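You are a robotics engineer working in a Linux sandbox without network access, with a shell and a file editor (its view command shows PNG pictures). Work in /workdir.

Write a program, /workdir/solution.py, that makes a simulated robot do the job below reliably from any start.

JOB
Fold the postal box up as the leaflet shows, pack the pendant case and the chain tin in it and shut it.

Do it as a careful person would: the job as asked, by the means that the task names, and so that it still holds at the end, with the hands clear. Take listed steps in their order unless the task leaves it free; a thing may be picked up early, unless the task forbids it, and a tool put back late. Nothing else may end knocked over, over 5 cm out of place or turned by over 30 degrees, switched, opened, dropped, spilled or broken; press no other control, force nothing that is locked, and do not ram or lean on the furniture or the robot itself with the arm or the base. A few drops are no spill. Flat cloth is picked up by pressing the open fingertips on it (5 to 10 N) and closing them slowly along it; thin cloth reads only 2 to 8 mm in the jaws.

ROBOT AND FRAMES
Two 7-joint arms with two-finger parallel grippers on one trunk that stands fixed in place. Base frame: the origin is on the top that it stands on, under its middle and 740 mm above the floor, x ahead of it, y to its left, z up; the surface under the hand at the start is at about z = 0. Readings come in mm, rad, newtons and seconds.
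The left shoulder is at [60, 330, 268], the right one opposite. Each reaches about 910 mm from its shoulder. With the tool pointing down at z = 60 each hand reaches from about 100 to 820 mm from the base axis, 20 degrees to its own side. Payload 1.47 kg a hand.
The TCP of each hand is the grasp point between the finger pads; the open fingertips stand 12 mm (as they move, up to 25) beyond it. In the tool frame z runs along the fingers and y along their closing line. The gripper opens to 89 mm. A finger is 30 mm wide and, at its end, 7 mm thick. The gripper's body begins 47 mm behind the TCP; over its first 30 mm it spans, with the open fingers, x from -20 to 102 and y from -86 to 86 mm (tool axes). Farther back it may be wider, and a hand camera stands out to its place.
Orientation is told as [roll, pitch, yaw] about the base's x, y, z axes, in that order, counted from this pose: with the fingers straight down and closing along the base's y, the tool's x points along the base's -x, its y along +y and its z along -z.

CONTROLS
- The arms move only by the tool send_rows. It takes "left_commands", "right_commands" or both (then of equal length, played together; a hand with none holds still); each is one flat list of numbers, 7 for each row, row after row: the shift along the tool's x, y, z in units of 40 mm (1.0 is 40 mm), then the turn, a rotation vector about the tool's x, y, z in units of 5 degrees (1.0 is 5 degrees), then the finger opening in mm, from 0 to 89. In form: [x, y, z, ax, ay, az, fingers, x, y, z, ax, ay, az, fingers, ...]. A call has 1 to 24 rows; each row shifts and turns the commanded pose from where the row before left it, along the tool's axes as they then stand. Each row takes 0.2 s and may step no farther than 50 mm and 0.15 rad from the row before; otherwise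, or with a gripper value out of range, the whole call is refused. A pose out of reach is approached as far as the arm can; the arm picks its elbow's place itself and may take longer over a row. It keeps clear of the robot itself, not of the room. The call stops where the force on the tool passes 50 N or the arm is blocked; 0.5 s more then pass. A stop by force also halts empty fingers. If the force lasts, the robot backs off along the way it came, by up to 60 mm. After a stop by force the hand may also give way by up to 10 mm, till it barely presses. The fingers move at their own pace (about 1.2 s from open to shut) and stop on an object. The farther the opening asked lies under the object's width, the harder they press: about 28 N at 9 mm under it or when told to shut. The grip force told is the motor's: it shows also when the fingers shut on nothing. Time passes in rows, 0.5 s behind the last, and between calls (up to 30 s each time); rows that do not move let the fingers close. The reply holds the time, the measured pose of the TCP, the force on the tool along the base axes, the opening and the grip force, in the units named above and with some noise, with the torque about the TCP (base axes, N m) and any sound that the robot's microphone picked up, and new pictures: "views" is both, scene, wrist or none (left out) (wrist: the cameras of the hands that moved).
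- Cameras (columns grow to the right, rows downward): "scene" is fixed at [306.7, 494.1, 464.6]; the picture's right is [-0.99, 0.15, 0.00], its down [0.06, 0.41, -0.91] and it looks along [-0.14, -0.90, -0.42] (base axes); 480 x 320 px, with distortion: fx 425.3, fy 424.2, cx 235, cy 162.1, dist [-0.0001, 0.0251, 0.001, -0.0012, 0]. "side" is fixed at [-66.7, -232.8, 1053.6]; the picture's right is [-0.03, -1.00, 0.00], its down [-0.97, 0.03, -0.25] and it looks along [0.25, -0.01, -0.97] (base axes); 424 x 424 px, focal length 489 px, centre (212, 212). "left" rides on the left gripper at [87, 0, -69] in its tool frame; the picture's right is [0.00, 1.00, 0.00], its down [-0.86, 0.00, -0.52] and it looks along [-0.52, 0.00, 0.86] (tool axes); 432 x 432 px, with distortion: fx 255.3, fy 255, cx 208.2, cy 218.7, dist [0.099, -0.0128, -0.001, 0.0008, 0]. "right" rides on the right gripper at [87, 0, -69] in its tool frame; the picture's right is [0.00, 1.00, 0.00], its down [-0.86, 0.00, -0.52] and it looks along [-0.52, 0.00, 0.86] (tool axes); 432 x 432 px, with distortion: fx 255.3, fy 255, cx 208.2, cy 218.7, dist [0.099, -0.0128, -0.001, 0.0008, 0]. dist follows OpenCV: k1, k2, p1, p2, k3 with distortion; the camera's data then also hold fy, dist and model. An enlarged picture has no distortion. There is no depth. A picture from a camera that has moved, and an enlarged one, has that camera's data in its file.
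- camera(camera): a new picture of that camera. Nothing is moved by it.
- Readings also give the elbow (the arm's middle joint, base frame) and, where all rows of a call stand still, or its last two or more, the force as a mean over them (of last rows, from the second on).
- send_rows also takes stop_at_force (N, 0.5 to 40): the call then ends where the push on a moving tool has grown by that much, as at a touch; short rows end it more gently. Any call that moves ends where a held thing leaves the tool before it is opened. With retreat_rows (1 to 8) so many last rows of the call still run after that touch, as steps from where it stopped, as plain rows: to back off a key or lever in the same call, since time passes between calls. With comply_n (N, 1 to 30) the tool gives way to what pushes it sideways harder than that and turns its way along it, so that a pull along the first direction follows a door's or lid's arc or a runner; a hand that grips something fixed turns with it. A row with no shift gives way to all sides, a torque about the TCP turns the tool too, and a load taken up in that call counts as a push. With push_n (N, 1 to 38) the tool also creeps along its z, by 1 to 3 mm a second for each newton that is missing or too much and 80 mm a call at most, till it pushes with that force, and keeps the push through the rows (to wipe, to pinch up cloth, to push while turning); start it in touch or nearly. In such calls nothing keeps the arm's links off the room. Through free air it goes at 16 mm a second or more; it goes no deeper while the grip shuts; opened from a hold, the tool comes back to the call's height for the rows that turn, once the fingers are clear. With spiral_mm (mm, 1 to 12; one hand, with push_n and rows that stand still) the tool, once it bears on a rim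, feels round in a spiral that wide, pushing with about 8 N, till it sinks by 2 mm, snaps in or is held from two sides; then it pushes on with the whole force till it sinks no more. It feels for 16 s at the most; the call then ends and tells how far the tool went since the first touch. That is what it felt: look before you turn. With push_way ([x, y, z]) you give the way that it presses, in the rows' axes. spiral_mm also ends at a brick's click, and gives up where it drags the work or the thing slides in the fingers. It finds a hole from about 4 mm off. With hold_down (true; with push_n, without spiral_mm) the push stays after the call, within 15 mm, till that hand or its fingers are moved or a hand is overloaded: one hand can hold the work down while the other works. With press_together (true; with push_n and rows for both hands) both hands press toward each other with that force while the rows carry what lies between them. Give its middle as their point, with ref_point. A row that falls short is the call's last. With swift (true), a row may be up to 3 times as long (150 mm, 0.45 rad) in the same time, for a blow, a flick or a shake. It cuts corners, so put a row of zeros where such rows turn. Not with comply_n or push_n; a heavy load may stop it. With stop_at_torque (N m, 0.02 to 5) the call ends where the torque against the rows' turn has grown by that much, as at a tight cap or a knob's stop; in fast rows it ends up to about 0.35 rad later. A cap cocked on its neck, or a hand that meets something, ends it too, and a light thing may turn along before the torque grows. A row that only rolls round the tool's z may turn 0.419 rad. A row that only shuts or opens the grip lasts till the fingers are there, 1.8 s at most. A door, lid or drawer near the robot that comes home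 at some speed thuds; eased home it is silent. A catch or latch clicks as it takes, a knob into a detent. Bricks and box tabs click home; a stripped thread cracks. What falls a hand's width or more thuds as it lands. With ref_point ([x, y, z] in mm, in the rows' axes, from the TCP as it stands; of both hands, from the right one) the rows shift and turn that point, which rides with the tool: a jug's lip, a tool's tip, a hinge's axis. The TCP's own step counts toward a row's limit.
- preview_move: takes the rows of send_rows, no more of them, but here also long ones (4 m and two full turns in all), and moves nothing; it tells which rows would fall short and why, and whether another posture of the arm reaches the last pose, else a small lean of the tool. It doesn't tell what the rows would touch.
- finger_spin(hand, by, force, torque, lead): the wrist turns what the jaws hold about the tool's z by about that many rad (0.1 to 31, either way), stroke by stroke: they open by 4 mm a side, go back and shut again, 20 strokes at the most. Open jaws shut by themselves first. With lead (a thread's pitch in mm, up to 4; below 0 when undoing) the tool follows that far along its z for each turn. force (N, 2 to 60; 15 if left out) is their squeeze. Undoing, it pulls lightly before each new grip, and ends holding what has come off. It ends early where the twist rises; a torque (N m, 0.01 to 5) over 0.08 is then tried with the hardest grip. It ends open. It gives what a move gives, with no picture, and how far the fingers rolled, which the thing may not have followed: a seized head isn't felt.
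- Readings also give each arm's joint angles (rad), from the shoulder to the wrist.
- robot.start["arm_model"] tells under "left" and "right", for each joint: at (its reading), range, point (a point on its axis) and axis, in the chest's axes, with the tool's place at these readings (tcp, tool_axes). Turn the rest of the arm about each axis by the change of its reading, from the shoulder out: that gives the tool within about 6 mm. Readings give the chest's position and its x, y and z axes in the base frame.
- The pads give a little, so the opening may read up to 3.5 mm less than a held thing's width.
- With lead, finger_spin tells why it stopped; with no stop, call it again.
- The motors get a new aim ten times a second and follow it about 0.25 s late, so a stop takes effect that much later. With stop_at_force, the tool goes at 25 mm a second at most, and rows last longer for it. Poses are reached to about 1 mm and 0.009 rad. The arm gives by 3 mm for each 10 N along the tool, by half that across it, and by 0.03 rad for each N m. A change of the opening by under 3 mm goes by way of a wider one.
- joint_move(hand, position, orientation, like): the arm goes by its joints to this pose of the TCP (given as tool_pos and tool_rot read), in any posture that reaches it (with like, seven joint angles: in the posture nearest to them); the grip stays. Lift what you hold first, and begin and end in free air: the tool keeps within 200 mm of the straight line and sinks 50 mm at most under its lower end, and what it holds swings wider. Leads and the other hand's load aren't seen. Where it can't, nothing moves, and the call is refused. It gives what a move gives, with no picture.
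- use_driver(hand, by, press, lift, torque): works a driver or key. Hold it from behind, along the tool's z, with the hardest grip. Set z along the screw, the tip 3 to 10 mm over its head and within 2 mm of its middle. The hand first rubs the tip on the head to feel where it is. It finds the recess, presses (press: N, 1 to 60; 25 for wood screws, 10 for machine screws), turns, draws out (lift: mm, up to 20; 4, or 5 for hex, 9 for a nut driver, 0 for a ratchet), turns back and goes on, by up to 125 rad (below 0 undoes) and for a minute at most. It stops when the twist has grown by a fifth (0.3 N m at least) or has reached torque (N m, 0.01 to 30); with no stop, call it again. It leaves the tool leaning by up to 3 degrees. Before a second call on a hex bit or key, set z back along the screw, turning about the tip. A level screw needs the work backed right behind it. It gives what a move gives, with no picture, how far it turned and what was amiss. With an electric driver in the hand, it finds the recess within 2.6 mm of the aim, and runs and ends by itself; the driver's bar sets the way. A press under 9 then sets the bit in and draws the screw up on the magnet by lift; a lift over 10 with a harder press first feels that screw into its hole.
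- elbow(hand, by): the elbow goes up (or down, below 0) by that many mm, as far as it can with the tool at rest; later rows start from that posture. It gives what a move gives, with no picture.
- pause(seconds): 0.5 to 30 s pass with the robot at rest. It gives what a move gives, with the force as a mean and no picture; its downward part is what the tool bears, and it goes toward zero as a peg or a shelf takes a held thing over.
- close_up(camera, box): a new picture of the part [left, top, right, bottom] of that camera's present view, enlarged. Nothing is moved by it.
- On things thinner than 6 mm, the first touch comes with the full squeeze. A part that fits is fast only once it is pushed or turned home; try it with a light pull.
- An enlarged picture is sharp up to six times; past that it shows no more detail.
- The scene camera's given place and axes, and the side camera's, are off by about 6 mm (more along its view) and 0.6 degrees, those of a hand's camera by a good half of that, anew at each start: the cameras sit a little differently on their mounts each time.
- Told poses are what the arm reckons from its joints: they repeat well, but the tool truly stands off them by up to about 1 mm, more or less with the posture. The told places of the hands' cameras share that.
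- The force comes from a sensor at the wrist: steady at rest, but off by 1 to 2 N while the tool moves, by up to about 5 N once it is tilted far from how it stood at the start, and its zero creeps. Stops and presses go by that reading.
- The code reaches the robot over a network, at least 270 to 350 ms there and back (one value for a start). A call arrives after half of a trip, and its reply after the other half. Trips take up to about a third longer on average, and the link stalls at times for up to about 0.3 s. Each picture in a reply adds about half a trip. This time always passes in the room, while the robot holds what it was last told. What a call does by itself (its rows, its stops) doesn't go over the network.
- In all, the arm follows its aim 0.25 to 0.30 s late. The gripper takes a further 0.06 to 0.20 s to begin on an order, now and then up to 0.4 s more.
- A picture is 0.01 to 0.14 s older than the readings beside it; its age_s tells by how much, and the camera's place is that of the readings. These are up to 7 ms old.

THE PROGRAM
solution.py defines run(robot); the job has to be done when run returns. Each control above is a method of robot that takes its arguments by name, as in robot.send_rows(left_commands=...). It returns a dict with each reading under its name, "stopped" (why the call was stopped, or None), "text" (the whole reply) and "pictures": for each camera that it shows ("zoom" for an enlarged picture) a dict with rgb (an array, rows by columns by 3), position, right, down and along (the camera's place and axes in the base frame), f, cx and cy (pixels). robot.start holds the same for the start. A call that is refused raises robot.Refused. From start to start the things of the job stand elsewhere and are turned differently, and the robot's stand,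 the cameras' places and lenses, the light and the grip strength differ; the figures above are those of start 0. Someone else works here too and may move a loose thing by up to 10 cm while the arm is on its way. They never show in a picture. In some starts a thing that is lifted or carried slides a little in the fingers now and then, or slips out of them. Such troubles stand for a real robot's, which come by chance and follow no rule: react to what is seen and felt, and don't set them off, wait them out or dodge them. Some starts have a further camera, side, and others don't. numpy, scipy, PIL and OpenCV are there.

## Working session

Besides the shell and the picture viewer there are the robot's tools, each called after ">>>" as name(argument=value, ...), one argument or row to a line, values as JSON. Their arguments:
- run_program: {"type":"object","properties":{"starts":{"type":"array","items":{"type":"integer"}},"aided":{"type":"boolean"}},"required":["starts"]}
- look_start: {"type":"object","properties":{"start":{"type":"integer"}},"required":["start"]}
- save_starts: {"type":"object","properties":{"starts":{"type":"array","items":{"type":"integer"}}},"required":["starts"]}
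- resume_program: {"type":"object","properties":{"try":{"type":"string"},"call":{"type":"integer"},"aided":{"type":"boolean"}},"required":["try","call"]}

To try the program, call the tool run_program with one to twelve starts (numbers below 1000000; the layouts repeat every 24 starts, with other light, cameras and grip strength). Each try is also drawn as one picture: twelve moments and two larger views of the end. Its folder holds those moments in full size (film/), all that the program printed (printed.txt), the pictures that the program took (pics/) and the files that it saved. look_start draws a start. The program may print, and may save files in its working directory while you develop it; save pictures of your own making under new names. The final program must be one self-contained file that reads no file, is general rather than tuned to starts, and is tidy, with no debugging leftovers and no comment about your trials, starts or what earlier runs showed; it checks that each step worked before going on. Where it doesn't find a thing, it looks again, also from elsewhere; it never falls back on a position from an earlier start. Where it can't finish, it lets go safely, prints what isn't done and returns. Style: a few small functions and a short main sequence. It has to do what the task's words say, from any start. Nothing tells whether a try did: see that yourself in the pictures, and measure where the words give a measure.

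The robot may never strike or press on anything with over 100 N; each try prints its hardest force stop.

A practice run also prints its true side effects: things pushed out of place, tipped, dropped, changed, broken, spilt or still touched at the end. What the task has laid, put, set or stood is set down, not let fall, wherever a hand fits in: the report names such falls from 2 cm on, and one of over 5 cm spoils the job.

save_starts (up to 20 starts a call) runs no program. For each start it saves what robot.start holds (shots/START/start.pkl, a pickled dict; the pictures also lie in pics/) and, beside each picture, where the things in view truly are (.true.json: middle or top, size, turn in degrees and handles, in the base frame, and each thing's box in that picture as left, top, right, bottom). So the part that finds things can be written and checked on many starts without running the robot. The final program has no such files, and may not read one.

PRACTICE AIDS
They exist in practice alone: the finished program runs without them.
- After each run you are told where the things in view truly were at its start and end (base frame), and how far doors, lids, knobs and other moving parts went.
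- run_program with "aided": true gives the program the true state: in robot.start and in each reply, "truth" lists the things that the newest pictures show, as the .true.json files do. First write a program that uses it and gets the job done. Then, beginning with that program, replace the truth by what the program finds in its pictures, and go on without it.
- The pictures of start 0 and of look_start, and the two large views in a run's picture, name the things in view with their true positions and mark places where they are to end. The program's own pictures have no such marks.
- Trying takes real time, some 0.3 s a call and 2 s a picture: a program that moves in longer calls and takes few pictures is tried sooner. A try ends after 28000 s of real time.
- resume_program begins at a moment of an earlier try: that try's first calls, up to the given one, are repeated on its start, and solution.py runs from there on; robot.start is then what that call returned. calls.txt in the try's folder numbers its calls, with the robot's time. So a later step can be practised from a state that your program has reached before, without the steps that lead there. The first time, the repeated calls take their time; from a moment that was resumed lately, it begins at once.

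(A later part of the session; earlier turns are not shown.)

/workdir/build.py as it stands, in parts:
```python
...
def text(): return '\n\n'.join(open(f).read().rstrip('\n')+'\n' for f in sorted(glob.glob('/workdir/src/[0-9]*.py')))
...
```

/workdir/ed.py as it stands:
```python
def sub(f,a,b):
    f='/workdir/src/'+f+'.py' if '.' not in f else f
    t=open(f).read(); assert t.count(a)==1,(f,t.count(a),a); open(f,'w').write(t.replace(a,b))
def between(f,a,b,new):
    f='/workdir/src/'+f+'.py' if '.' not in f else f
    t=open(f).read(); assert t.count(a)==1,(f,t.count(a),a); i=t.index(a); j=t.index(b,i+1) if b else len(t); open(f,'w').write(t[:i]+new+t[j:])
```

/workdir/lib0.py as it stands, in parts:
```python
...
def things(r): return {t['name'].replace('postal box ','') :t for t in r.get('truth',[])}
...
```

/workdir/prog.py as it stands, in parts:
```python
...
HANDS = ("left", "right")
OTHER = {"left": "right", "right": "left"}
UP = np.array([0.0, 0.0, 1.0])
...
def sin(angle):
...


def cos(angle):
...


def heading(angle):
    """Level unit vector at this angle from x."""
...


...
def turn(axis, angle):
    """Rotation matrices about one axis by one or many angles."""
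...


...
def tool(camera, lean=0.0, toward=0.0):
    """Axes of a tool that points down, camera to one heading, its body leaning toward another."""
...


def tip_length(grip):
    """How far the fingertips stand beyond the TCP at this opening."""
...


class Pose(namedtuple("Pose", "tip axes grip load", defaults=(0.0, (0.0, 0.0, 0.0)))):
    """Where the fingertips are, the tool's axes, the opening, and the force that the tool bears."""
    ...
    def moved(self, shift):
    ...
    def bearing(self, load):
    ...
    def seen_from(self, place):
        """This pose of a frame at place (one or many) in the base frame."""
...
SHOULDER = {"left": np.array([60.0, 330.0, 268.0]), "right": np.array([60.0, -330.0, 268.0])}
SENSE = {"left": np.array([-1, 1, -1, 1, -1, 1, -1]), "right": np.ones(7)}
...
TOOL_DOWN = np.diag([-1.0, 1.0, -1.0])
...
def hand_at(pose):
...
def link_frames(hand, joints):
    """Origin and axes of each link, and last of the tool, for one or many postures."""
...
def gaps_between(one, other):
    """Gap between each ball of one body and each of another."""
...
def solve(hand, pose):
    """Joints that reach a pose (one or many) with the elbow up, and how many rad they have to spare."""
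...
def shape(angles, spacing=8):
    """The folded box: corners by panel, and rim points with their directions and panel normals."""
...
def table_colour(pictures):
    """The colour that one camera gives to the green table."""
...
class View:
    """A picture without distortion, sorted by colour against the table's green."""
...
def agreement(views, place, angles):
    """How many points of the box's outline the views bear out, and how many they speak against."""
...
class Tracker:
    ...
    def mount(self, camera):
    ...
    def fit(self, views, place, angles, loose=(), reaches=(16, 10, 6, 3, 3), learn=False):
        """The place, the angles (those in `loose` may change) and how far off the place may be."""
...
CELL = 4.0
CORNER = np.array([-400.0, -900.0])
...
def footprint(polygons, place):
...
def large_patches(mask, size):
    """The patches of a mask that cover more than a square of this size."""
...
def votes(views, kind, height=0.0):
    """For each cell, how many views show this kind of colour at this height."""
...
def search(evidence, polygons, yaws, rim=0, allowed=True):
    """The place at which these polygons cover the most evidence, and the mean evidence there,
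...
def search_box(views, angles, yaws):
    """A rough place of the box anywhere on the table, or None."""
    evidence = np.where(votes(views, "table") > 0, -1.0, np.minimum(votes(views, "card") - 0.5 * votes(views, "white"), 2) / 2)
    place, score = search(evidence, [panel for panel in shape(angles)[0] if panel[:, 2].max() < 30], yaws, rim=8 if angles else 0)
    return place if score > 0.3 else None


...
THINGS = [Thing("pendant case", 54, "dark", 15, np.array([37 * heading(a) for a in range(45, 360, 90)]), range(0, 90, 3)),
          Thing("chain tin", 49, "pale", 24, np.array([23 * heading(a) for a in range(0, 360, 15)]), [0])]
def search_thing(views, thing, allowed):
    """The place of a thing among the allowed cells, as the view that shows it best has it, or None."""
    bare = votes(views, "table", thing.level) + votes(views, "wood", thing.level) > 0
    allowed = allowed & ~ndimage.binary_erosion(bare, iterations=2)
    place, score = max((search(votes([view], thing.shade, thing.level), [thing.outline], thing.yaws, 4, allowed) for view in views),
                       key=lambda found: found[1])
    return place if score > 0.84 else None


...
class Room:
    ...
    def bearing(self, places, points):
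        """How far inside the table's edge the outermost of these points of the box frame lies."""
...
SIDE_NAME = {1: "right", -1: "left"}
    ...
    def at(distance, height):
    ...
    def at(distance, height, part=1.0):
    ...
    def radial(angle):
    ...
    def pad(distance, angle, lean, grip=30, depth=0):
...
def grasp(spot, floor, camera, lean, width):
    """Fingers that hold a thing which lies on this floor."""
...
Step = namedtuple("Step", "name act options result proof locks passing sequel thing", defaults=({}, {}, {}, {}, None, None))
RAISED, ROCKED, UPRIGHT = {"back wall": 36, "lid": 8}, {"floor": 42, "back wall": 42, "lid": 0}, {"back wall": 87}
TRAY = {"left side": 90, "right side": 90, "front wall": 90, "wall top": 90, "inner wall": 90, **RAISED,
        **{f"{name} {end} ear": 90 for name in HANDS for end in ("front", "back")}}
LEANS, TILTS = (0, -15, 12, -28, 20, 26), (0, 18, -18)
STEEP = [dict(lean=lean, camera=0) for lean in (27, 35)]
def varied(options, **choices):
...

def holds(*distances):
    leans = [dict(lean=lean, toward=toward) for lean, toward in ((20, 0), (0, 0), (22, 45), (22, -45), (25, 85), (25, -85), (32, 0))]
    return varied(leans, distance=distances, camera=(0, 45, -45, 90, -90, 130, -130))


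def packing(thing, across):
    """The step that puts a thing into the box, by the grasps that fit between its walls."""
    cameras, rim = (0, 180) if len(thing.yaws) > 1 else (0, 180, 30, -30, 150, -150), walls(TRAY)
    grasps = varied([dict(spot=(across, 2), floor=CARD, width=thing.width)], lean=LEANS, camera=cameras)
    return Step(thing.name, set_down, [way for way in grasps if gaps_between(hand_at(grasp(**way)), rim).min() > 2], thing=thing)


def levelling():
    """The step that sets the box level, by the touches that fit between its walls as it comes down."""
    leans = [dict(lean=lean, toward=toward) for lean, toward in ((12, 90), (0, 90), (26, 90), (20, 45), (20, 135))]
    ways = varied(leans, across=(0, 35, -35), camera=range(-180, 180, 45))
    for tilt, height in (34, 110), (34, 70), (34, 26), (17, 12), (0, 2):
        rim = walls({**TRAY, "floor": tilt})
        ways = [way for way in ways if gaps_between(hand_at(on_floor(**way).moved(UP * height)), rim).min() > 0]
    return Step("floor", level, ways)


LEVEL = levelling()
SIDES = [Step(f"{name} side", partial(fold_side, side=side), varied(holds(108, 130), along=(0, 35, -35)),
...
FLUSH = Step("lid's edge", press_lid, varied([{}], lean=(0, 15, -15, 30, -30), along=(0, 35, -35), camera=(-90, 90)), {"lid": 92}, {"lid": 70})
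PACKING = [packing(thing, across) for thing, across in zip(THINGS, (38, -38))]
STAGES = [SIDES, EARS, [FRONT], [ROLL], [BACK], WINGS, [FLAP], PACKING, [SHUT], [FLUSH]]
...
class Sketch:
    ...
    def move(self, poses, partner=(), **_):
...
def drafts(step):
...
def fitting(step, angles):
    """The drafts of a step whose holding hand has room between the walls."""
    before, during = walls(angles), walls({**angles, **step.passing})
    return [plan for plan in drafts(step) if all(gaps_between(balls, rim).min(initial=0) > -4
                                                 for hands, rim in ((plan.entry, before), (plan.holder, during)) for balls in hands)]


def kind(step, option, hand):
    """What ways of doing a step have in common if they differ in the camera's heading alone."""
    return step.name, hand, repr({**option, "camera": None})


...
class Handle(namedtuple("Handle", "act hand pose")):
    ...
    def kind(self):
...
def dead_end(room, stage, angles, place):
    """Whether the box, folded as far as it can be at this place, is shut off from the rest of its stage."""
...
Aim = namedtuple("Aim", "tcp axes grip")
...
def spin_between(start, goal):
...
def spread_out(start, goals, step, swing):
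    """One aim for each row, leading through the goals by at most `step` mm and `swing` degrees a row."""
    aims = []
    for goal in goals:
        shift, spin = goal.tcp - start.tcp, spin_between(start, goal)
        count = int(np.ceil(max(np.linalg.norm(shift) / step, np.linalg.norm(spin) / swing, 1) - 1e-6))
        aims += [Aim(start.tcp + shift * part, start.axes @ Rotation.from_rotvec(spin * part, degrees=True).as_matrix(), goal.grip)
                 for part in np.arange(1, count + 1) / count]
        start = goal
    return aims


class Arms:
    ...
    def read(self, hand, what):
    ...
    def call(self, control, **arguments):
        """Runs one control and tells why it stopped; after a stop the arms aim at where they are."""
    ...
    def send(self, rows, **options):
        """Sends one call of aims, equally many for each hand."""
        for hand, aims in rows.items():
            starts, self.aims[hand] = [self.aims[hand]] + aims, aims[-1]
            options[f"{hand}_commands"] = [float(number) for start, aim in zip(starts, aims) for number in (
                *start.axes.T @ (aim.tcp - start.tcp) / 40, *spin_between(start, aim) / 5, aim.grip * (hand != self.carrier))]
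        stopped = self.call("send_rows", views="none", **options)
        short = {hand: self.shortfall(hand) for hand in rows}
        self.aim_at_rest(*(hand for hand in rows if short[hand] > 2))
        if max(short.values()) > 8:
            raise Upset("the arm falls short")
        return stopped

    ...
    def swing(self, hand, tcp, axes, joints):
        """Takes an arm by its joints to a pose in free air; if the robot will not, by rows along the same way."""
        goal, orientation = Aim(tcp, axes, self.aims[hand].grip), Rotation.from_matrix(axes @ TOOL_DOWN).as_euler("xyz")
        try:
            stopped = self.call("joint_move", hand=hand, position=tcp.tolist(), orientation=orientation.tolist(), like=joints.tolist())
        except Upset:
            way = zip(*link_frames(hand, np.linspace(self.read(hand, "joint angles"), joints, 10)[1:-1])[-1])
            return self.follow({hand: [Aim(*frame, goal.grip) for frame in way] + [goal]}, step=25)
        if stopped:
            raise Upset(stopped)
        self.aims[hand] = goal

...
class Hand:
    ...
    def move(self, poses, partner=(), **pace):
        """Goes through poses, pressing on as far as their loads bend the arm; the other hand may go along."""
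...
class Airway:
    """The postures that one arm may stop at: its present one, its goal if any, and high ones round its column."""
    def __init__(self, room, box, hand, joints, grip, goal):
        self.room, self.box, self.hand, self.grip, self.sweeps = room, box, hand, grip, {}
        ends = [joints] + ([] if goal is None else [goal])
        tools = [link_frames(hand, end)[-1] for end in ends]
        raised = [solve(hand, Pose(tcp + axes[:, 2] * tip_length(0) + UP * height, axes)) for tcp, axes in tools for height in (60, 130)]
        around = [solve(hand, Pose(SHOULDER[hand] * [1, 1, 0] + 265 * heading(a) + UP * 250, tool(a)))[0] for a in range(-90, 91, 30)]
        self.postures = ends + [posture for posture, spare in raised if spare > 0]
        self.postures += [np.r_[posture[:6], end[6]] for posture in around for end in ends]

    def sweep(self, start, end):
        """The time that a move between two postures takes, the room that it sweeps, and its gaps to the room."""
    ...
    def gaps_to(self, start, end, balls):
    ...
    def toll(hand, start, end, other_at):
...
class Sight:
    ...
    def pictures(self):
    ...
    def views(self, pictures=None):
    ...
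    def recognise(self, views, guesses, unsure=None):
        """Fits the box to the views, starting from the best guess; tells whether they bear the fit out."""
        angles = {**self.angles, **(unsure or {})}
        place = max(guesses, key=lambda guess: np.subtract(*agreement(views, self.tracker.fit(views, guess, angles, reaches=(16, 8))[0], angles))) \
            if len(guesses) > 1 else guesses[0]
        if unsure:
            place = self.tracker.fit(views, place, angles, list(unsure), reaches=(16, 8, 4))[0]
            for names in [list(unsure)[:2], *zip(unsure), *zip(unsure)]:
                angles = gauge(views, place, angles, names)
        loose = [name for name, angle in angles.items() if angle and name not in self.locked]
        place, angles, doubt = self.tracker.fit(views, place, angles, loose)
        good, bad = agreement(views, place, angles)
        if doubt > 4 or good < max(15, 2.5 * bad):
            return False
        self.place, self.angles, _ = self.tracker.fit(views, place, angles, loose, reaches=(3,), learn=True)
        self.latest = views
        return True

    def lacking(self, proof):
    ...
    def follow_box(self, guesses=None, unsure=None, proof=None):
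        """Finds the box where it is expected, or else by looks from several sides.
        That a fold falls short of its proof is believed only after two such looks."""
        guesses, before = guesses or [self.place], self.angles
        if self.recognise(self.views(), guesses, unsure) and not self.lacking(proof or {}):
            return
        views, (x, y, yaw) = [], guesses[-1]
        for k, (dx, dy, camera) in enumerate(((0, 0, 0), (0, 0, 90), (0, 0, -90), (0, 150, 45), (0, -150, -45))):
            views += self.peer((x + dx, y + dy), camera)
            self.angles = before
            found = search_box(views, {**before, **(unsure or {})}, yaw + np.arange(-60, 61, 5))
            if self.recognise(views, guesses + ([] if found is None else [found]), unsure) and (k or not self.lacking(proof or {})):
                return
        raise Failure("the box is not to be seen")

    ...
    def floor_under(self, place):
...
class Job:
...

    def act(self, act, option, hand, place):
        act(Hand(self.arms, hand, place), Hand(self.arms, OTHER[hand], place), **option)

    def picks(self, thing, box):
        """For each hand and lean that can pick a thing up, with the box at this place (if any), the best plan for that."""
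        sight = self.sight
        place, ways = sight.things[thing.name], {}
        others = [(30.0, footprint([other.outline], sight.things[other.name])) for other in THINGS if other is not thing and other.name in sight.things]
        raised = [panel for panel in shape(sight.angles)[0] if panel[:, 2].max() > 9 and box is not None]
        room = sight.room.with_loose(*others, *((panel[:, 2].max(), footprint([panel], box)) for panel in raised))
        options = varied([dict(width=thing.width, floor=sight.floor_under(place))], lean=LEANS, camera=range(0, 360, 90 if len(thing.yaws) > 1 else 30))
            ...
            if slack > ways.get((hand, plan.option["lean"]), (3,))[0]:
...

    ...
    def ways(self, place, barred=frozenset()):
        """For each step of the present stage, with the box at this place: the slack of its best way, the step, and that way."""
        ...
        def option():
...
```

```bash
cd /workdir; export OMP_NUM_THREADS=1 OPENBLAS_NUM_THREADS=1; (python3 dry2.py -v 21 20 13 12 7 0 > o_dry.txt 2>&1 &) ; cat src/3_see.py; awk 'length>130' prog.py | wc -l; awk 'length>120' prog.py | wc -l
```

```text
# ---------------------------------------------------------------- pictures

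def chroma(rgb):
    """Log of red over green, log of blue over green, and log of green."""
    red, green, blue = np.moveaxis(np.log(cv2.GaussianBlur(rgb, (0, 0), 1.0) + 1), -1, 0)
    return np.stack([red - green, blue - green, green], axis=-1)


def table_colour(pictures):
    """The colour that one camera gives to the green table."""
    colours = np.vstack([chroma(p["rgb"].astype(np.float32))[::3, ::3].reshape(-1, 3) for p in pictures])
    colours = colours[colours[:, 2] > 3.9]
    greenness = -colours[:, :2].mean(axis=1)
    return np.median(colours[greenness > np.percentile(greenness, 92) - 0.03], axis=0)


class View:
    """A picture without distortion, sorted by colour against the table's green."""

    def __init__(self, camera, picture, table, mount):
        self.camera, self.mount = camera, mount
        self.lens = np.array([[picture["f"], 0, picture["cx"]], [0, picture.get("fy", picture["f"]), picture["cy"]], [0, 0, 1]])
        self.position = np.array(picture["position"], float)
        self.axes = np.stack([picture[key] for key in ("right", "down", "along")], axis=1)
        rgb = cv2.undistort(picture["rgb"].astype(np.float32), self.lens, np.array(picture.get("dist", [0.0] * 5), float))
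        red, blue, light = np.moveaxis(chroma(rgb) - [table[0], table[1], 0], -1, 0)
        self.seen = ndimage.binary_erosion(rgb.max(axis=-1) > 0, iterations=3)
        burnt = rgb[..., 0] > 240
        self.table = self.seen & (abs(red) < 0.07) & (abs(blue) < 0.07) & (light > 3.1) & ~burnt
        light = light - (np.median(light[self.table]) if self.table.sum() > 3000 else table[2])
        self.card = self.seen & (red > 0.11) & ((abs(red - blue - 0.27) < 0.1) & (light > -0.4) | burnt)
        self.wood = self.seen & (abs(red - blue - 0.52) < 0.14) & (light > -0.4)
        self.white = self.seen & (red > 0.06) & (red - blue < 0.2) & (light > 0.35) & ~burnt
        self.black = self.seen & (red > 0.06) & (blue > 0.085) & (light < 0.15)
        tint = cv2.blur(red - blue, (5, 5))
        tan = 1.0 * ((red > 0.11) & (abs(tint - 0.29) < 0.1))
        share, card_tint = cv2.blur(tan, (121, 121)), cv2.blur(tint * tan, (121, 121))
        plain = self.seen & ~self.table & (tint < np.where(share > 0.25, card_tint / (share + 1e-6) - 0.04, 0.38))
        self.dark = ndimage.binary_closing(self.black | plain & (light < -0.5), iterations=3)
        self.pale = ndimage.binary_closing(plain & (red > 0.06) & (light > -0.3) & ~self.black, iterations=4)
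        self.gaudy = self.seen & (red - blue > 1.0) & (light > -0.5)
        self.grey = self.seen & (light > -0.4) & (blue < 0.09)
        self.warmth = cv2.GaussianBlur(rgb[..., 0] * np.exp(-table[0]) - rgb[..., 1], (0, 0), 0.7).astype(np.float32)

    def placed(self, mount=None):
        """Position and axes of the camera with its mount's error (mm and degrees) taken out."""
        mount = self.mount if mount is None else mount
        return self.position + self.axes @ mount[:3], self.axes @ Rotation.from_rotvec(np.radians(mount[3:])).as_matrix()

    def project(self, points, mount=None):
        position, axes = self.placed(mount)
        local = (points - position) @ axes
        return local[..., :2] / np.maximum(local[..., 2:], 10) * np.diag(self.lens)[:2] + self.lens[:2, 2]


def sample(image, pixels):
    """The image at these pixels, 0 outside it."""
    pixels = np.clip(pixels, -9, 9999).astype(np.float32)
    return cv2.remap(image.astype(np.float32), pixels[..., 0], pixels[..., 1], cv2.INTER_LINEAR)


def silhouette(view, place, corners):
    mask = np.zeros(view.table.shape, np.uint8)
    for panel in corners:
        cv2.fillPoly(mask, [np.round(view.project(to_base(place, panel)) * 16).astype(np.int32)], 1, shift=4)
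    return mask


def outline(view, place, angles):
    """The rim points on the box's outline in a view: their numbers, pixels and outward directions,
    half the card's thickness there in pixels, and the pixels to a mm."""
    corners, points, directions, normals = shape(angles)
    pixels, ahead, face = (view.project(to_base(place, points + step)) for step in (0, directions, normals * CARD / 2))
    outward = unit(ahead - pixels)[:, ::-1] * [1, -1]
    covered = sample(silhouette(view, place, corners), pixels[:, None] + outward[:, None] * np.c_[[-5, -2.5, 2.5, 5]])
    outward *= np.sign(covered[:, 1] - covered[:, 2])[:, None]
    chosen = np.flatnonzero(abs(covered @ [1, 1, -1, -1]) > 1.7)
    half = abs(((face - pixels) * outward).sum(axis=1))
    scale = view.lens[0, 0] / np.linalg.norm(to_base(place, points) - view.position, axis=1)
    return chosen, pixels[chosen], outward[chosen], half[chosen], scale[chosen]


def find_edges(view, place, angles, reach):
    """Rim points that show against the table: their numbers, the pixels where the card's mid plane
    ends in the picture, and the outward directions there. Looks `reach` mm to either side."""
    chosen, pixels, outward, half, scale = outline(view, place, angles)
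    if len(chosen) == 0:
        return chosen, pixels, outward
    steps = np.arange(-int(reach * scale.max()) - 6, int(reach * scale.max()) + 7)
    line = pixels[:, None] + outward[:, None] * (half[:, None] + steps)[..., None]
    warmth = sample(view.warmth, line)
    fall = warmth[:, 2:-4] - warmth[:, 4:-2]
    allowed = sample(view.card, line)[:, :-6] * sample(view.table, line)[:, 6:] > 0.3
    allowed &= abs(steps[3:-3]) <= reach * scale[:, None] + 1
    best = np.argmax((fall * allowed / (1 + abs(steps[3:-3]) / 20))[:, 1:-1], axis=1) + 1
    before, peak, after = (fall[np.arange(len(best)), best + k] for k in (-1, 0, 1))
    found = allowed[np.arange(len(best)), best] & (peak > 4) & (peak >= np.maximum(before, after))
    offset = steps[best + 3] + 0.5 * (after - before) / np.maximum(2 * peak - before - after, 1e-3)
    return chosen[found], (pixels + outward * offset[:, None])[found], outward[found]


def agreement(views, place, angles):
    """How many points of the box's outline the views bear out, and how many they speak against."""
    good = bad = 0
    for view in views:
        chosen, pixels, outward, half, scale = outline(view, place, angles)
        if len(chosen):
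            across = pixels[:, None] + outward[:, None] * (half[:, None] + (2 + 2 * scale[:, None]) * [-1, 1])[..., None]
            card, table = sample(view.card, across) > 0.5, sample(view.table, across) > 0.5
            good, bad = good + (card[:, 0] & table[:, 1]).sum(), bad + (table[:, 0] | card.all(axis=1)).sum()
    return good, bad


def gauge(views, place, angles, names):
    """The angles, with those of some folds changed so that the least table lies inside the box's outline
    and the least card outside it."""

    def misfit(trial):
        corners = shape({**angles, **trial}, 300)[0]
        change = sum(abs(angle - angles.get(name, 0)) for name, angle in trial.items())
        return 6 * change + sum(np.where(silhouette(view, place, corners), view.table, view.card).sum() for view in views)

    choices = [[angles.get(name, 0), *range(-70 if "ear" in name else 0, 101, 10)] for name in names]
    return {**angles, **min((dict(zip(names, values)) for values in product(*choices)), key=misfit)}


class Tracker:
    """Fits the box to the hand cameras' views, and learns the errors of their mounts on the way."""

    def __init__(self):
        self.mounts = np.zeros(12)
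        self.certainty = np.diag(np.tile([2.2, 2.2, 5.0, 0.3, 0.3, 0.3], 2) ** -2.0)

    def mount(self, camera):
        return self.mounts.reshape(2, 6)[HANDS.index(camera)] if camera in HANDS else np.zeros(6)

    @staticmethod
    def residuals(state, angles, loose, views, edges):
        points = to_base(state[12:15], shape({**angles, **dict(zip(loose, state[15:]))})[1])
        mounts = dict(zip(HANDS, state[:12].reshape(2, 6)))
        return np.concatenate([((view.project(points[chosen], mounts[view.camera]) - pixels) * outward).sum(axis=1)
                               for view, (chosen, pixels, outward) in zip(views, edges)])

    def fit(self, views, place, angles, loose=(), reaches=(16, 10, 6, 3, 3), learn=False):
        """The place, the angles (those in `loose` may change) and how far off the place may be."""
        prior = np.r_[self.mounts, place, [angles.get(name, 0.0) for name in loose]]
        weight = np.diag(np.r_[np.zeros(12), np.r_[40, 40, 15, [12.0] * len(loose)] ** -2.0])
        weight[:12, :12] = self.certainty
        state = prior.copy()
        for reach in reaches:
            now = {**angles, **dict(zip(loose, state[15:]))}
            for view in views:
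                view.mount = state[:12].reshape(2, 6)[HANDS.index(view.camera)].copy()
            edges = [find_edges(view, state[12:15], now, reach) for view in views]
            errors = self.residuals(state, angles, loose, views, edges)
            slopes = np.array([self.residuals(state + 0.1 * step, angles, loose, views, edges) - errors
                               for step in np.eye(len(state))]).T / 0.1
            change = np.zeros(len(state))
            for width in (reach, reach / 2, reach / 4):
                trust = 0.15 / (1 + ((errors + slopes @ change) / width) ** 2) ** 2
                total = weight + slopes.T * trust @ slopes
                change = np.linalg.solve(total, weight @ (prior - state) - slopes.T * trust @ errors)
            state += change
        spread = np.linalg.inv(total)
        if learn:
            self.mounts[:], self.certainty = state[:12], np.linalg.inv(spread[:12, :12])
        doubt = np.sqrt(np.diag(spread)[12:15] @ [1, 1, 4])
        return state[12:15], {**angles, **dict(zip(loose, state[15:]))}, doubt
29
66
```

```bash
cd /workdir; for f in src/[0-9]*.py; do awk -v f=$(basename $f) 'length>125{print f":"FNR":"length": "$0}' $f; done
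```

```text
1_arm.py:186:136:     spare = np.min([2.4 + inward, 1.85 - inward, (3.1 - q4) / 2, bend - 0.4, 1.7 - abs(q5), q6 - 0.27, 2.85 - abs(q7), settled], axis=0)
3_see.py:22:128:         self.lens = np.array([[picture["f"], 0, picture["cx"]], [0, picture.get("fy", picture["f"]), picture["cy"]], [0, 0, 1]])
4_room.py:5:129: GRID = np.stack(np.meshgrid(np.arange(290) * CELL + CORNER[0], np.arange(450) * CELL + CORNER[1], 0, indexing="ij"), -1)[:, :, 0]
4_room.py:40:131:     corners = cv2.convexHull(np.argwhere(large_patches(ndimage.binary_opening(mask, iterations=2), 150))[:, ::-1].astype(np.int32))
4_room.py:76:127:     evidence = np.where(votes(views, "table") > 0, -1.0, np.minimum(votes(views, "card") - 0.5 * votes(views, "white"), 2) / 2)
4_room.py:77:130:     place, score = search(evidence, [panel for panel in shape(angles)[0] if panel[:, 2].max() < 30], yaws, rim=8 if angles else 0)
4_room.py:98:132:     place, score = max((search(votes([view], thing.shade, thing.level), [thing.outline], thing.yaws, 4, allowed) for view in views),
5_steps.py:49:150:     arc = [Pose(pivot + turn(heading(0), angle) @ (pose.tip + UP * 3 - pivot), turn(heading(0), angle / 2) @ pose.axes) for angle in (10, 22, 34, 46)]
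5_steps.py:68:135:         return at(reach * cos(a) + 1.5 * sin(a), table + reach * sin(a)).moved(extra).bearing(radial * preload - tangent * 210 / width)
5_steps.py:77:132:         hand.move([at(width + gap, table).bearing(down + outward * push) for gap, push in ((4, 0), (0, 1.5), (0, preload))], step=4)
5_steps.py:276:131:         return pad(reach - (angle - 45) / 25, angle, min(90 - angle, 38), 0).bearing(-6 * radial(angle) - 1.5 * radial(angle + 90))
5_steps.py:430:133:     leans = [dict(lean=lean, toward=toward) for lean, toward in ((20, 0), (0, 0), (22, 45), (22, -45), (25, 85), (25, -85), (32, 0))]
5_steps.py:438:129:     return Step(thing.name, set_down, [way for way in grasps if gaps_between(hand_at(grasp(**way)), rim).min() > 2], thing=thing)
5_steps.py:453:145:               {f"{name} side": 90, f"{name} front ear": -25, f"{name} back ear": -25}, {f"{name} side": 78}) for side, name in SIDE_NAME.items()]
5_steps.py:454:132: EARS = [Step(f"{name} {word} ear", partial(fold_ear, side=side, end=end), varied([{}], lean=(15, 25), camera=(0, 30, -30, 60, -60)),
5_steps.py:457:159: FRONT = Step("front wall", raise_front, varied(STEEP, flip=(0, -180), slant=(35, 28)), {"front wall": 45, "wall top": 14, "inner wall": 2}, {"front wall": 28})
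5_steps.py:460:145:             {"front wall": 89.5, "wall top": 93, "inner wall": 86, **{f"{name} {part}": 90 for name in HANDS for part in ("side", "front ear")}})
5_steps.py:469:143: FLUSH = Step("lid's edge", press_lid, varied([{}], lean=(0, 15, -15, 30, -30), along=(0, 35, -35), camera=(-90, 90)), {"lid": 92}, {"lid": 70})
6_plan.py:112:133:                                                  for hands, rim in ((plan.entry, before), (plan.holder, during)) for balls in hands)]
6_plan.py:218:139:             costs += [(lengths * (toll[starts] + toll[ends]) / 2)[open_], np.full(len(held), 120 + 100 * (handle.pose.axes[2, 2] > -0.99))]
6_plan.py:276:126:     """The numbers of reachable places, well apart, for the next step; first those that serve the most of the coming steps."""
7_drive.py:17:131:         aims += [Aim(start.tcp + shift * part, start.axes @ Rotation.from_rotvec(spin * part, degrees=True).as_matrix(), goal.grip)
7_drive.py:66:126:                 *start.axes.T @ (aim.tcp - start.tcp) / 40, *spin_between(start, aim) / 5, aim.grip * (hand != self.carrier))]
7_drive.py:98:135:             stopped = self.call("joint_move", hand=hand, position=tcp.tolist(), orientation=orientation.tolist(), like=joints.tolist())
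8_route.py:19:137:         raised = [solve(hand, Pose(tcp + axes[:, 2] * tip_length(0) + UP * height, axes)) for tcp, axes in tools for height in (60, 130)]
8_route.py:20:134:         around = [solve(hand, Pose(SHOULDER[hand] * [1, 1, 0] + 265 * heading(a) + UP * 250, tool(a)))[0] for a in range(-90, 91, 30)]
8_route.py:45:130:         gaps = np.array([min([self.sweep(k, k).gaps[0] + 25] + [self.gaps_to(k, k, balls)[0] for balls in bodies]) for k in high])
8_route.py:85:130:         airways[hand] = Airway(room, (box, np.zeros(len(box))), hand, arms.read(hand, "joint angles"), arms.pose(hand).grip, goal)
8_route.py:95:127:         goal = (tracks[hand][0].tcp, tracks[hand][0].axes) if hand in tracks and number == 1 else link_frames(hand, joints)[-1]
9_job.py:15:131:         return [View(hand, picture, self.colours[hand], self.tracker.mount(hand)) for hand, picture in pictures or self.pictures()]
9_job.py:24:128:                 pose = Pose(np.array([310, y * np.sign(SHOULDER[hand][1]), 318]), tool(camera * np.sign(SHOULDER[hand][1])), 89)
9_job.py:27:126:             self.colours = {hand: table_colour([picture for camera, picture in pictures if camera == hand]) for hand in HANDS}
9_job.py:55:148:         place = max(guesses, key=lambda guess: np.subtract(*agreement(views, self.tracker.fit(views, guess, angles, reaches=(16, 8))[0], angles))) \
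9_job.py:84:132:             if self.recognise(views, guesses + ([] if found is None else [found]), unsure) and (k or not self.lacking(proof or {})):
9_job.py:100:136:         spots = known + [known[0] + 110 * heading(a)[:2] for a in (0, 90, 180, 270)] + list(product((180, 380), (-550, -200, 200, 550)))
9_job.py:148:147:         tracks = {h: [pose.seen_from(place) for pose in [first] + track] for h, first, track in zip((hand, OTHER[hand]), plan.firsts, plan.tracks)}
9_job.py:161:141:         return any(np.linalg.norm(hand_at(first.seen_from(self.sight.place))[0][-5:] - hand_at(self.arms.pose(h))[0][-5:], axis=1).max() > 35
9_job.py:171:152:         others = [(30.0, footprint([other.outline], sight.things[other.name])) for other in THINGS if other is not thing and other.name in sight.things]
9_job.py:174:152:         options = varied([dict(width=thing.width, floor=sight.floor_under(place))], lean=LEANS, camera=range(0, 360, 90 if len(thing.yaws) > 1 else 30))
9_job.py:187:136:             barred |= {kind(step, option, hand) for option, hand in product(step.options, HANDS) if (hand, option["lean"]) not in picks}
9_job.py:191:128:         """For each step of the present stage, with the box at this place: the slack of its best way, the step, and that way."""
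9_job.py:259:129:         sight.follow_box([start + (places[-1] - start) * part for part in ((1,) if handle.act is slide else (0.4, 0.6, 1, 0.8))])
9_job.py:274:143:                 if max(way[0] for way in self.ways(place)) >= least - 2 and (roads.turns or not dead_end(room, self.stages[0], angles, place)):
```

```bash
cd /workdir; cp -r src src_049; cat > e1.py <<'EOF'
from ed import *
sub('1_arm','''    spare = np.min([2.4 + inward, 1.85 - inward, (3.1 - q4) / 2, bend - 0.4, 1.7 - abs(q5), q6 - 0.27, 2.85 - abs(q7), settled], axis=0)
    return np.stack([q1, q2, 0 * q1, q4, q5, q6, q7], -1) * SENSE[hand], spare
''','''    spare = [2.4 + inward, 1.85 - inward, (3.1 - q4) / 2, bend - 0.4, 1.7 - abs(q5), q6 - 0.27, 2.85 - abs(q7), settled]
    return np.stack([q1, q2, 0 * q1, q4, q5, q6, q7], -1) * SENSE[hand], np.min(spare, axis=0)
''')
sub('3_see','''        self.lens = np.array([[picture["f"], 0, picture["cx"]], [0, picture.get("fy", picture["f"]), picture["cy"]], [0, 0, 1]])
''','''        fx, fy = picture["f"], picture.get("fy", picture["f"])
        self.lens = np.array([[fx, 0, picture["cx"]], [0, fy, picture["cy"]], [0, 0, 1]])
''')
sub('4_room','''GRID = np.stack(np.meshgrid(np.arange(290) * CELL + CORNER[0], np.arange(450) * CELL + CORNER[1], 0, indexing="ij"), -1)[:, :, 0]
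''','''GRID = np.stack(np.meshgrid(np.arange(290), np.arange(450), 0, indexing="ij"), -1)[:, :, 0] * CELL + [*CORNER, 0]
''')
sub('4_room','''    corners = cv2.convexHull(np.argwhere(large_patches(ndimage.binary_opening(mask, iterations=2), 150))[:, ::-1].astype(np.int32))
''','''    solid = large_patches(ndimage.binary_opening(mask, iterations=2), 150)
    corners = cv2.convexHull(np.argwhere(solid)[:, ::-1].astype(np.int32))
''')
between('4_room','''    evidence = np.where(votes(views, "table") > 0, -1.0, np.minimum(votes(views, "card")''','''    return place if score > 0.3 else''','''    card = np.minimum(votes(views, "card") - 0.5 * votes(views, "white"), 2) / 2
    low = [panel for panel in shape(angles)[0] if panel[:, 2].max() < 30]
    place, score = search(np.where(votes(views, "table") > 0, -1.0, card), low, yaws, rim=8 if angles else 0)
''')
between('4_room','''    place, score = max((search(votes([view]''','''    return place if score > 0.84''','''    finds = [search(votes([view], thing.shade, thing.level), [thing.outline], thing.yaws, 4, allowed) for view in views]
    place, score = max(finds, key=lambda find: find[1])
''')
sub('5_steps','''    arc = [Pose(pivot + turn(heading(0), angle) @ (pose.tip + UP * 3 - pivot), turn(heading(0), angle / 2) @ pose.axes) for angle in (10, 22, 34, 46)]
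''','''    arc = [Pose(pivot + turn(heading(0), angle) @ (pose.tip + UP * 3 - pivot), turn(heading(0), angle / 2) @ pose.axes)
           for angle in (10, 22, 34, 46)]
''')
sub('5_steps','''        return at(reach * cos(a) + 1.5 * sin(a), table + reach * sin(a)).moved(extra).bearing(radial * preload - tangent * 210 / width)
''','''        pose = at(reach * cos(a) + 1.5 * sin(a), table + reach * sin(a)).moved(extra)
        return pose.bearing(radial * preload - tangent * 210 / width)
''')
sub('5_steps','''        hand.move([at(width + gap, table).bearing(down + outward * push) for gap, push in ((4, 0), (0, 1.5), (0, preload))], step=4)
''','''        pushes = (4, 0), (0, 1.5), (0, preload)
        hand.move([at(width + gap, table).bearing(down + outward * push) for gap, push in pushes], step=4)
''')
sub('5_steps','''        return pad(reach - (angle - 45) / 25, angle, min(90 - angle, 38), 0).bearing(-6 * radial(angle) - 1.5 * radial(angle + 90))
''','''        pose = pad(reach - (angle - 45) / 25, angle, min(90 - angle, 38), 0)
        return pose.bearing(-6 * radial(angle) - 1.5 * radial(angle + 90))
''')
between('5_steps','def holds(*distances):','def packing(','''def leaning(*pairs):
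    return [dict(lean=lean, toward=toward) for lean, toward in pairs]


def holds(*distances):
    leans = leaning((20, 0), (0, 0), (22, 45), (22, -45), (25, 85), (25, -85), (32, 0))
    return varied(leans, distance=distances, camera=(0, 45, -45, 90, -90, 130, -130))


def upright(*parts):
    """These parts at right angles, on either side."""
    return {f"{name} {part}": 90 for name in SIDE_NAME.values() for part in parts}


''')
sub('5_steps','''    return Step(thing.name, set_down, [way for way in grasps if gaps_between(hand_at(grasp(**way)), rim).min() > 2], thing=thing)
''','''    ways = [way for way in grasps if gaps_between(hand_at(grasp(**way)), rim).min() > 2]
    return Step(thing.name, set_down, ways, thing=thing)
''')
sub('5_steps','''    leans = [dict(lean=lean, toward=toward) for lean, toward in ((12, 90), (0, 90), (26, 90), (20, 45), (20, 135))]
''','''    leans = leaning((12, 90), (0, 90), (26, 90), (20, 45), (20, 135))
''')
between('5_steps','TRAY = {','LEANS, TILTS','')
between('5_steps','LEVEL = levelling()','PACKING = [','''DOUBLE_WALL = {"front wall": 90, "wall top": 90, "inner wall": 90}
TRAY = {**upright("side", "front ear", "back ear"), **DOUBLE_WALL, **RAISED}
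LEVEL = levelling()
SIDES = [Step(f"{name} side", partial(fold_side, side=side), varied(holds(108, 130), along=(0, 35, -35)),
              result={f"{name} side": 90, f"{name} front ear": -25, f"{name} back ear": -25}, proof={f"{name} side": 78})
         for side, name in SIDE_NAME.items()]
EARS = [Step(f"{name} {word} ear", partial(fold_ear, side=side, end=end),
             varied([{}], lean=(15, 25), camera=(0, 30, -30, 60, -60)),
             result={f"{name} {word} ear": 85}, proof={f"{name} {word} ear": 50})
        for side, name in SIDE_NAME.items() for end, word in ((-1, "front"), (1, "back"))]
FRONT = Step("front wall", raise_front, varied(STEEP, flip=(0, -180), slant=(35, 28)),
             result={"front wall": 45, "wall top": 14, "inner wall": 2}, proof={"front wall": 28})
ROLL = Step("inner wall", roll_front, varied(STEEP, flip=(0, 180)),
            result=DOUBLE_WALL, proof={"front wall": 75, "wall top": 40, "inner wall": 60},
            locks={"front wall": 89.5, "wall top": 93, "inner wall": 86, **upright("side", "front ear")})
BACK = Step("back wall", raise_back, varied(holds(62, 82), flip=(0, 180)),
            result=RAISED, proof={"back wall": 18}, passing=UPRIGHT)
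WINGS = [Step(f"{name} wing", partial(fold_wing, side=side), holds(110, 128),
              result={f"{name} wing": 90}, proof={f"{name} wing": 78}, passing=ROCKED, sequel=LEVEL)
         for side, name in SIDE_NAME.items()]
FLAP = Step("flap", fold_flap, holds(80, 100), result={"flap": 45}, locks={"flap": 45}, passing=ROCKED, sequel=LEVEL)
SHUT = Step("lid", shut_lid, varied([{}], work_tilt=TILTS, aid_tilt=TILTS, flip=(0, 180)),
            result={"back wall": 87, "lid": 91, "flap": 88}, proof={"back wall": 78, "lid": 78},
            locks={"flap": 88, **upright("wing", "back ear")}, passing=UPRIGHT)
FLUSH = Step("lid's edge", press_lid, varied([{}], lean=(0, 15, -15, 30, -30), along=(0, 35, -35), camera=(-90, 90)),
             result={"lid": 92}, proof={"lid": 70})
''')
between('6_plan','    return [plan for plan in drafts(step) if all(','def kind(','''
    def clear(hands, rim):
        return all(gaps_between(balls, rim).min(initial=0) > -4 for balls in hands)

    return [plan for plan in drafts(step) if clear(plan.entry, before) and clear(plan.holder, during)]


''')
sub('6_plan','''            costs += [(lengths * (toll[starts] + toll[ends]) / 2)[open_], np.full(len(held), 120 + 100 * (handle.pose.axes[2, 2] > -0.99))]
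''','''            taking_hold = 120 + 100 * (handle.pose.axes[2, 2] > -0.99)
            costs += [(lengths * (toll[starts] + toll[ends]) / 2)[open_], np.full(len(held), taking_hold)]
''')
sub('6_plan','''for the next step; first those that serve the most of the coming steps."""''','''for the next step; first those that serve most of the coming steps."""''')
between('7_drive','        aims += [Aim(start.tcp + shift * part','        start = goal\n','''        for part in np.arange(1, count + 1) / count:
            axes = start.axes @ Rotation.from_rotvec(spin * part, degrees=True).as_matrix()
            aims.append(Aim(start.tcp + shift * part, axes, goal.grip))
''')
between('7_drive','''            options[f"{hand}_commands"] = [float''','''        stopped = self.call("send_rows"''','''            numbers = [[*start.axes.T @ (aim.tcp - start.tcp) / 40, *spin_between(start, aim) / 5, aim.grip * (hand != self.carrier)]
                       for start, aim in zip(starts, aims)]
            options[f"{hand}_commands"] = np.ravel(numbers).tolist()
''')
sub('7_drive','''            numbers = [[*start.axes.T @ (aim.tcp - start.tcp) / 40, *spin_between(start, aim) / 5, aim.grip * (hand != self.carrier)]
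                       for start, aim in zip(starts, aims)]
''','''            numbers = [[*start.axes.T @ (aim.tcp - start.tcp) / 40, *spin_between(start, aim) / 5,
                        0 if hand == self.carrier else aim.grip] for start, aim in zip(starts, aims)]
''')
sub('7_drive','''        goal, orientation = Aim(tcp, axes, self.aims[hand].grip), Rotation.from_matrix(axes @ TOOL_DOWN).as_euler("xyz")
        try:
            stopped = self.call("joint_move", hand=hand, position=tcp.tolist(), orientation=orientation.tolist(), like=joints.tolist())
''','''        goal = Aim(tcp, axes, self.aims[hand].grip)
        orientation = Rotation.from_matrix(axes @ TOOL_DOWN).as_euler("xyz").tolist()
        try:
            stopped = self.call("joint_move", hand=hand, position=tcp.tolist(), orientation=orientation, like=joints.tolist())
''')
between('8_route','        raised = [solve(hand','        self.postures = ends','''        raised = [solve(hand, Pose(tcp + axes[:, 2] * tip_length(0) + UP * height, axes))
                  for tcp, axes in tools for height in (60, 130)]
        column = SHOULDER[hand] * [1, 1, 0]
        around = [solve(hand, Pose(column + 265 * heading(a) + UP * 250, tool(a)))[0] for a in range(-90, 91, 30)]
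''')
sub('8_route','''        gaps = np.array([min([self.sweep(k, k).gaps[0] + 25] + [self.gaps_to(k, k, balls)[0] for balls in bodies]) for k in high])
''','''        gaps = np.array([min([self.sweep(k, k).gaps[0] + 25] + [self.gaps_to(k, k, balls)[0] for balls in bodies])
                         for k in high])
''')
sub('8_route','''        airways[hand] = Airway(room, (box, np.zeros(len(box))), hand, arms.read(hand, "joint angles"), arms.pose(hand).grip, goal)
''','''        airways[hand] = Airway(room, box, hand, arms.read(hand, "joint angles"), arms.pose(hand).grip, goal)
''')
sub('8_route','self.room, self.box, self.hand, self.grip, self.sweeps = room, box, hand, grip, {}','self.room, self.box, self.hand, self.grip, self.sweeps = room, (box, np.zeros(len(box))), hand, grip, {}')
sub('8_route','''        goal = (tracks[hand][0].tcp, tracks[hand][0].axes) if hand in tracks and number == 1 else link_frames(hand, joints)[-1]
        arms.swing(hand, *goal, joints)
''','''        if hand in tracks and number == 1:
            arms.swing(hand, tracks[hand][0].tcp, tracks[hand][0].axes, joints)
        else:
            arms.swing(hand, *link_frames(hand, joints)[-1], joints)
''')
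sub('9_job','''        return [View(hand, picture, self.colours[hand], self.tracker.mount(hand)) for hand, picture in pictures or self.pictures()]
''','''        pictures = pictures or self.pictures()
        return [View(hand, picture, self.colours[hand], self.tracker.mount(hand)) for hand, picture in pictures]
''')
sub('9_job','''                pose = Pose(np.array([310, y * np.sign(SHOULDER[hand][1]), 318]), tool(camera * np.sign(SHOULDER[hand][1])), 89)
''','''                side = np.sign(SHOULDER[hand][1])
                pose = Pose(np.array([310, y * side, 318]), tool(camera * side), 89)
''')
sub('9_job','''table_colour([picture for camera, picture in pictures if camera == hand])''','''table_colour([picture for owner, picture in pictures if owner == hand])''')
between('9_job','        place = max(guesses, key=lambda guess: np.subtract','        if unsure:\n','''
        def merit(guess):
            return np.subtract(*agreement(views, self.tracker.fit(views, guess, angles, reaches=(16, 8))[0], angles))

        place = max(guesses, key=merit) if len(guesses) > 1 else guesses[0]
''')
sub('9_job','''            if self.recognise(views, guesses + ([] if found is None else [found]), unsure) and (k or not self.lacking(proof or {})):
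''','''            if self.recognise(views, guesses + ([] if found is None else [found]), unsure) and (k or not self.lacking(proof)):
''')
sub('9_job','''        guesses, before = guesses or [self.place], self.angles
        if self.recognise(self.views(), guesses, unsure) and not self.lacking(proof or {}):
''','''        guesses, proof, before = guesses or [self.place], proof or {}, self.angles
        if self.recognise(self.views(), guesses, unsure) and not self.lacking(proof):
''')
sub('9_job','''        spots = known + [known[0] + 110 * heading(a)[:2] for a in (0, 90, 180, 270)] + list(product((180, 380), (-550, -200, 200, 550)))
        for k, spot in enumerate(spots):
''','''        around = [known[0] + 110 * heading(a)[:2] for a in (0, 90, 180, 270)]
        for k, spot in enumerate(known + around + list(product((180, 380), (-550, -200, 200, 550)))):
''')
sub('9_job','''        tracks = {h: [pose.seen_from(place) for pose in [first] + track] for h, first, track in zip((hand, OTHER[hand]), plan.firsts, plan.tracks)}
''','''        tracks = {h: [pose.seen_from(place) for pose in [first] + track]
                  for h, first, track in zip((hand, OTHER[hand]), plan.firsts, plan.tracks)}
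''')
between('9_job','        return any(np.linalg.norm(hand_at(first','    def act(','''        """Whether a hand's body is far from where a plan wants it to begin."""
        wanted = [hand_at(first.seen_from(self.sight.place))[0][-5:] for first in plan.firsts]
        present = [hand_at(self.arms.pose(h))[0][-5:] for h in (hand, OTHER[hand])]
        return any(np.linalg.norm(there - here, axis=1).max() > 35 for there, here in zip(wanted, present))

''')
between('9_job','        others = [(30.0, footprint','        raised = [panel','''        others = [(30.0, footprint([other.outline], sight.things[other.name]))
                  for other in THINGS if other is not thing and other.name in sight.things]
''')
sub('9_job','''        options = varied([dict(width=thing.width, floor=sight.floor_under(place))], lean=LEANS, camera=range(0, 360, 90 if len(thing.yaws) > 1 else 30))
''','''        cameras = range(0, 360, 90 if len(thing.yaws) > 1 else 30)
        options = varied([dict(width=thing.width, floor=sight.floor_under(place))], lean=LEANS, camera=cameras)
''')
sub('9_job','''            barred |= {kind(step, option, hand) for option, hand in product(step.options, HANDS) if (hand, option["lean"]) not in picks}
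''','''            barred |= {kind(step, option, hand) for option, hand in product(step.options, HANDS)
                       if (hand, option["lean"]) not in picks}
''')
sub('9_job','''"""For each step of the present stage, with the box at this place: the slack of its best way, the step, and that way."""''','''"""For each step of the present stage, with the box at this place: the best way's slack, the step, and that way."""''')
sub('9_job','''        sight.follow_box([start + (places[-1] - start) * part for part in ((1,) if handle.act is slide else (0.4, 0.6, 1, 0.8))])
''','''        parts = (1,) if handle.act is slide else (0.4, 0.6, 1, 0.8)
        sight.follow_box([start + (places[-1] - start) * part for part in parts])
''')
sub('9_job','''                if max(way[0] for way in self.ways(place)) >= least - 2 and (roads.turns or not dead_end(room, self.stages[0], angles, place)):
''','''                workable = max(way[0] for way in self.ways(place)) >= least - 2
                if workable and (roads.turns or not dead_end(room, self.stages[0], angles, place)):
''')
EOF
python3 e1.py; python3 - <<'EOF'
import importlib.util,build,sys
open('/tmp/pn.py','w').write(build.text())
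sys.path.insert(0,'/tmp'); import pn,prog,numpy as np
assert np.array_equal(pn.GRID,prog.GRID)
for a,b in zip(sum(pn.STAGES,[])+[pn.LEVEL],sum(prog.STAGES,[])+[prog.LEVEL]):
    assert (a.name,a.options,a.result,list(a.result),a.proof,a.locks,a.passing)==(b.name,b.options,b.result,list(b.result),b.proof,b.locks,b.passing),a.name
assert pn.TRAY==prog.TRAY
print('same', max(len(l) for l in build.text().splitlines()))
EOF
python3 -m pyflakes /tmp/pn.py 2>&1 | head; cat o_dry.txt
```

```text
same 126
python3.13: No module named pyflakes
```

```bash
cd /workdir; sleep 420; cat o_dry.txt
```

```text
21: cpu 308 sim 1130 calls 614 Nr Dr Dr Dr Dr rs:r@[160. 168. -45.] Sl ls:r@[221. 309. 97.] Sr lbe:r@[200. 209. 119.] lfe:l Sr Sr rfe:r@[240. 187. 712.] Sl rbe:l@[240. 388. 735.] fw:r Sl Sr iw:r@[ 301. 109. 1087.] Sr bw:l@[ 241. 148. 1432.] Sr lw:l@[ 120. 148. 1710.] Ll Sr Sl rw:r@[ 242. 328. 2347.] Lr f:r Lr Sl l:l@[ 263. 107. 2527.] le:l
   tight {('reach', 'rows'): (-54, ''), ('room', 'rows'): (4, 'inner wall')}
20: cpu 105 sim 930 calls 500 Dl Dl Dr rs:l@[ 200. -128.  89.] Sr ls:r@[ 260. -109. 112.] rfe:l Sr lfe:l@[ 261. -168. 187.] lbe:r Sl rbe:l@[ 281. -128. 449.] fw:r Sl iw:l@[220. -68. 457.] Sl bw:r@[202. -27. 577.] lw:l Ll Sl rw:r@[ 262. -207. 719.] Lr f:l Lr l:l le:l
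   tight {('reach', 'rows'): (-68, '')}
13: cpu 127 sim 847 calls 463 Dr Dr Dr rs:l@[239. 31. 75.] ls:r Sr lbe:l@[279. 10. 90.] lfe:l rbe:r rfe:r Sr fw:r@[220. 71. 443.] iw:r Sr bw:r@[179. 131. 562.] lw:l Ll rw:l Ll f:r Ll Sr l:r@[261. 130. 900.] le:r
12: cpu 196 sim 891 calls 485 Nl Dr Dr rs:r@[170. 131. -85.] Sr ls:r@[270. 131. -3.] rfe:r rbe:l Sr lfe:l@[269. 172. 102.] lbe:r Sr fw:r@[349. 131. 365.] iw:r bw:l Sr rw:r@[169. 30. 642.] Ll lw:l Ll Sr f:r@[329. 109. 912.] Ll l:r le:l
   tight {('reach', 'rows'): (-40, '')}
7: cpu 102 sim 882 calls 480 rs:r@[186. 140. -53.] Sl ls:r@[267. 163. -1.] rfe:r rbe:l Sl Sr lbe:r@[ 368. -218. 539.] lfe:l fw:l Sr Sr iw:l@[350. 101. 547.] bw:r lw:r Ll Sr rw:r@[270. 180. 569.] Ll f:r Ll Sr l:r@[292. 219. 914.] le:r
   tight {('reach', 'rows'): (-63, '')}
0: cpu 118 sim 868 calls 457 Dl Dr ls:l@[ 151. -106. -100.] Sl rs:l@[250. -6. 87.] rfe:r rbe:r lfe:l lbe:l Sl fw:r@[ 330. -106. 357.] iw:r bw:l Sr lw:l@[188. 193. 575.] Lr rw:r Lr f:r Lr Sr l:r@[268. 53. 905.] le:l
```

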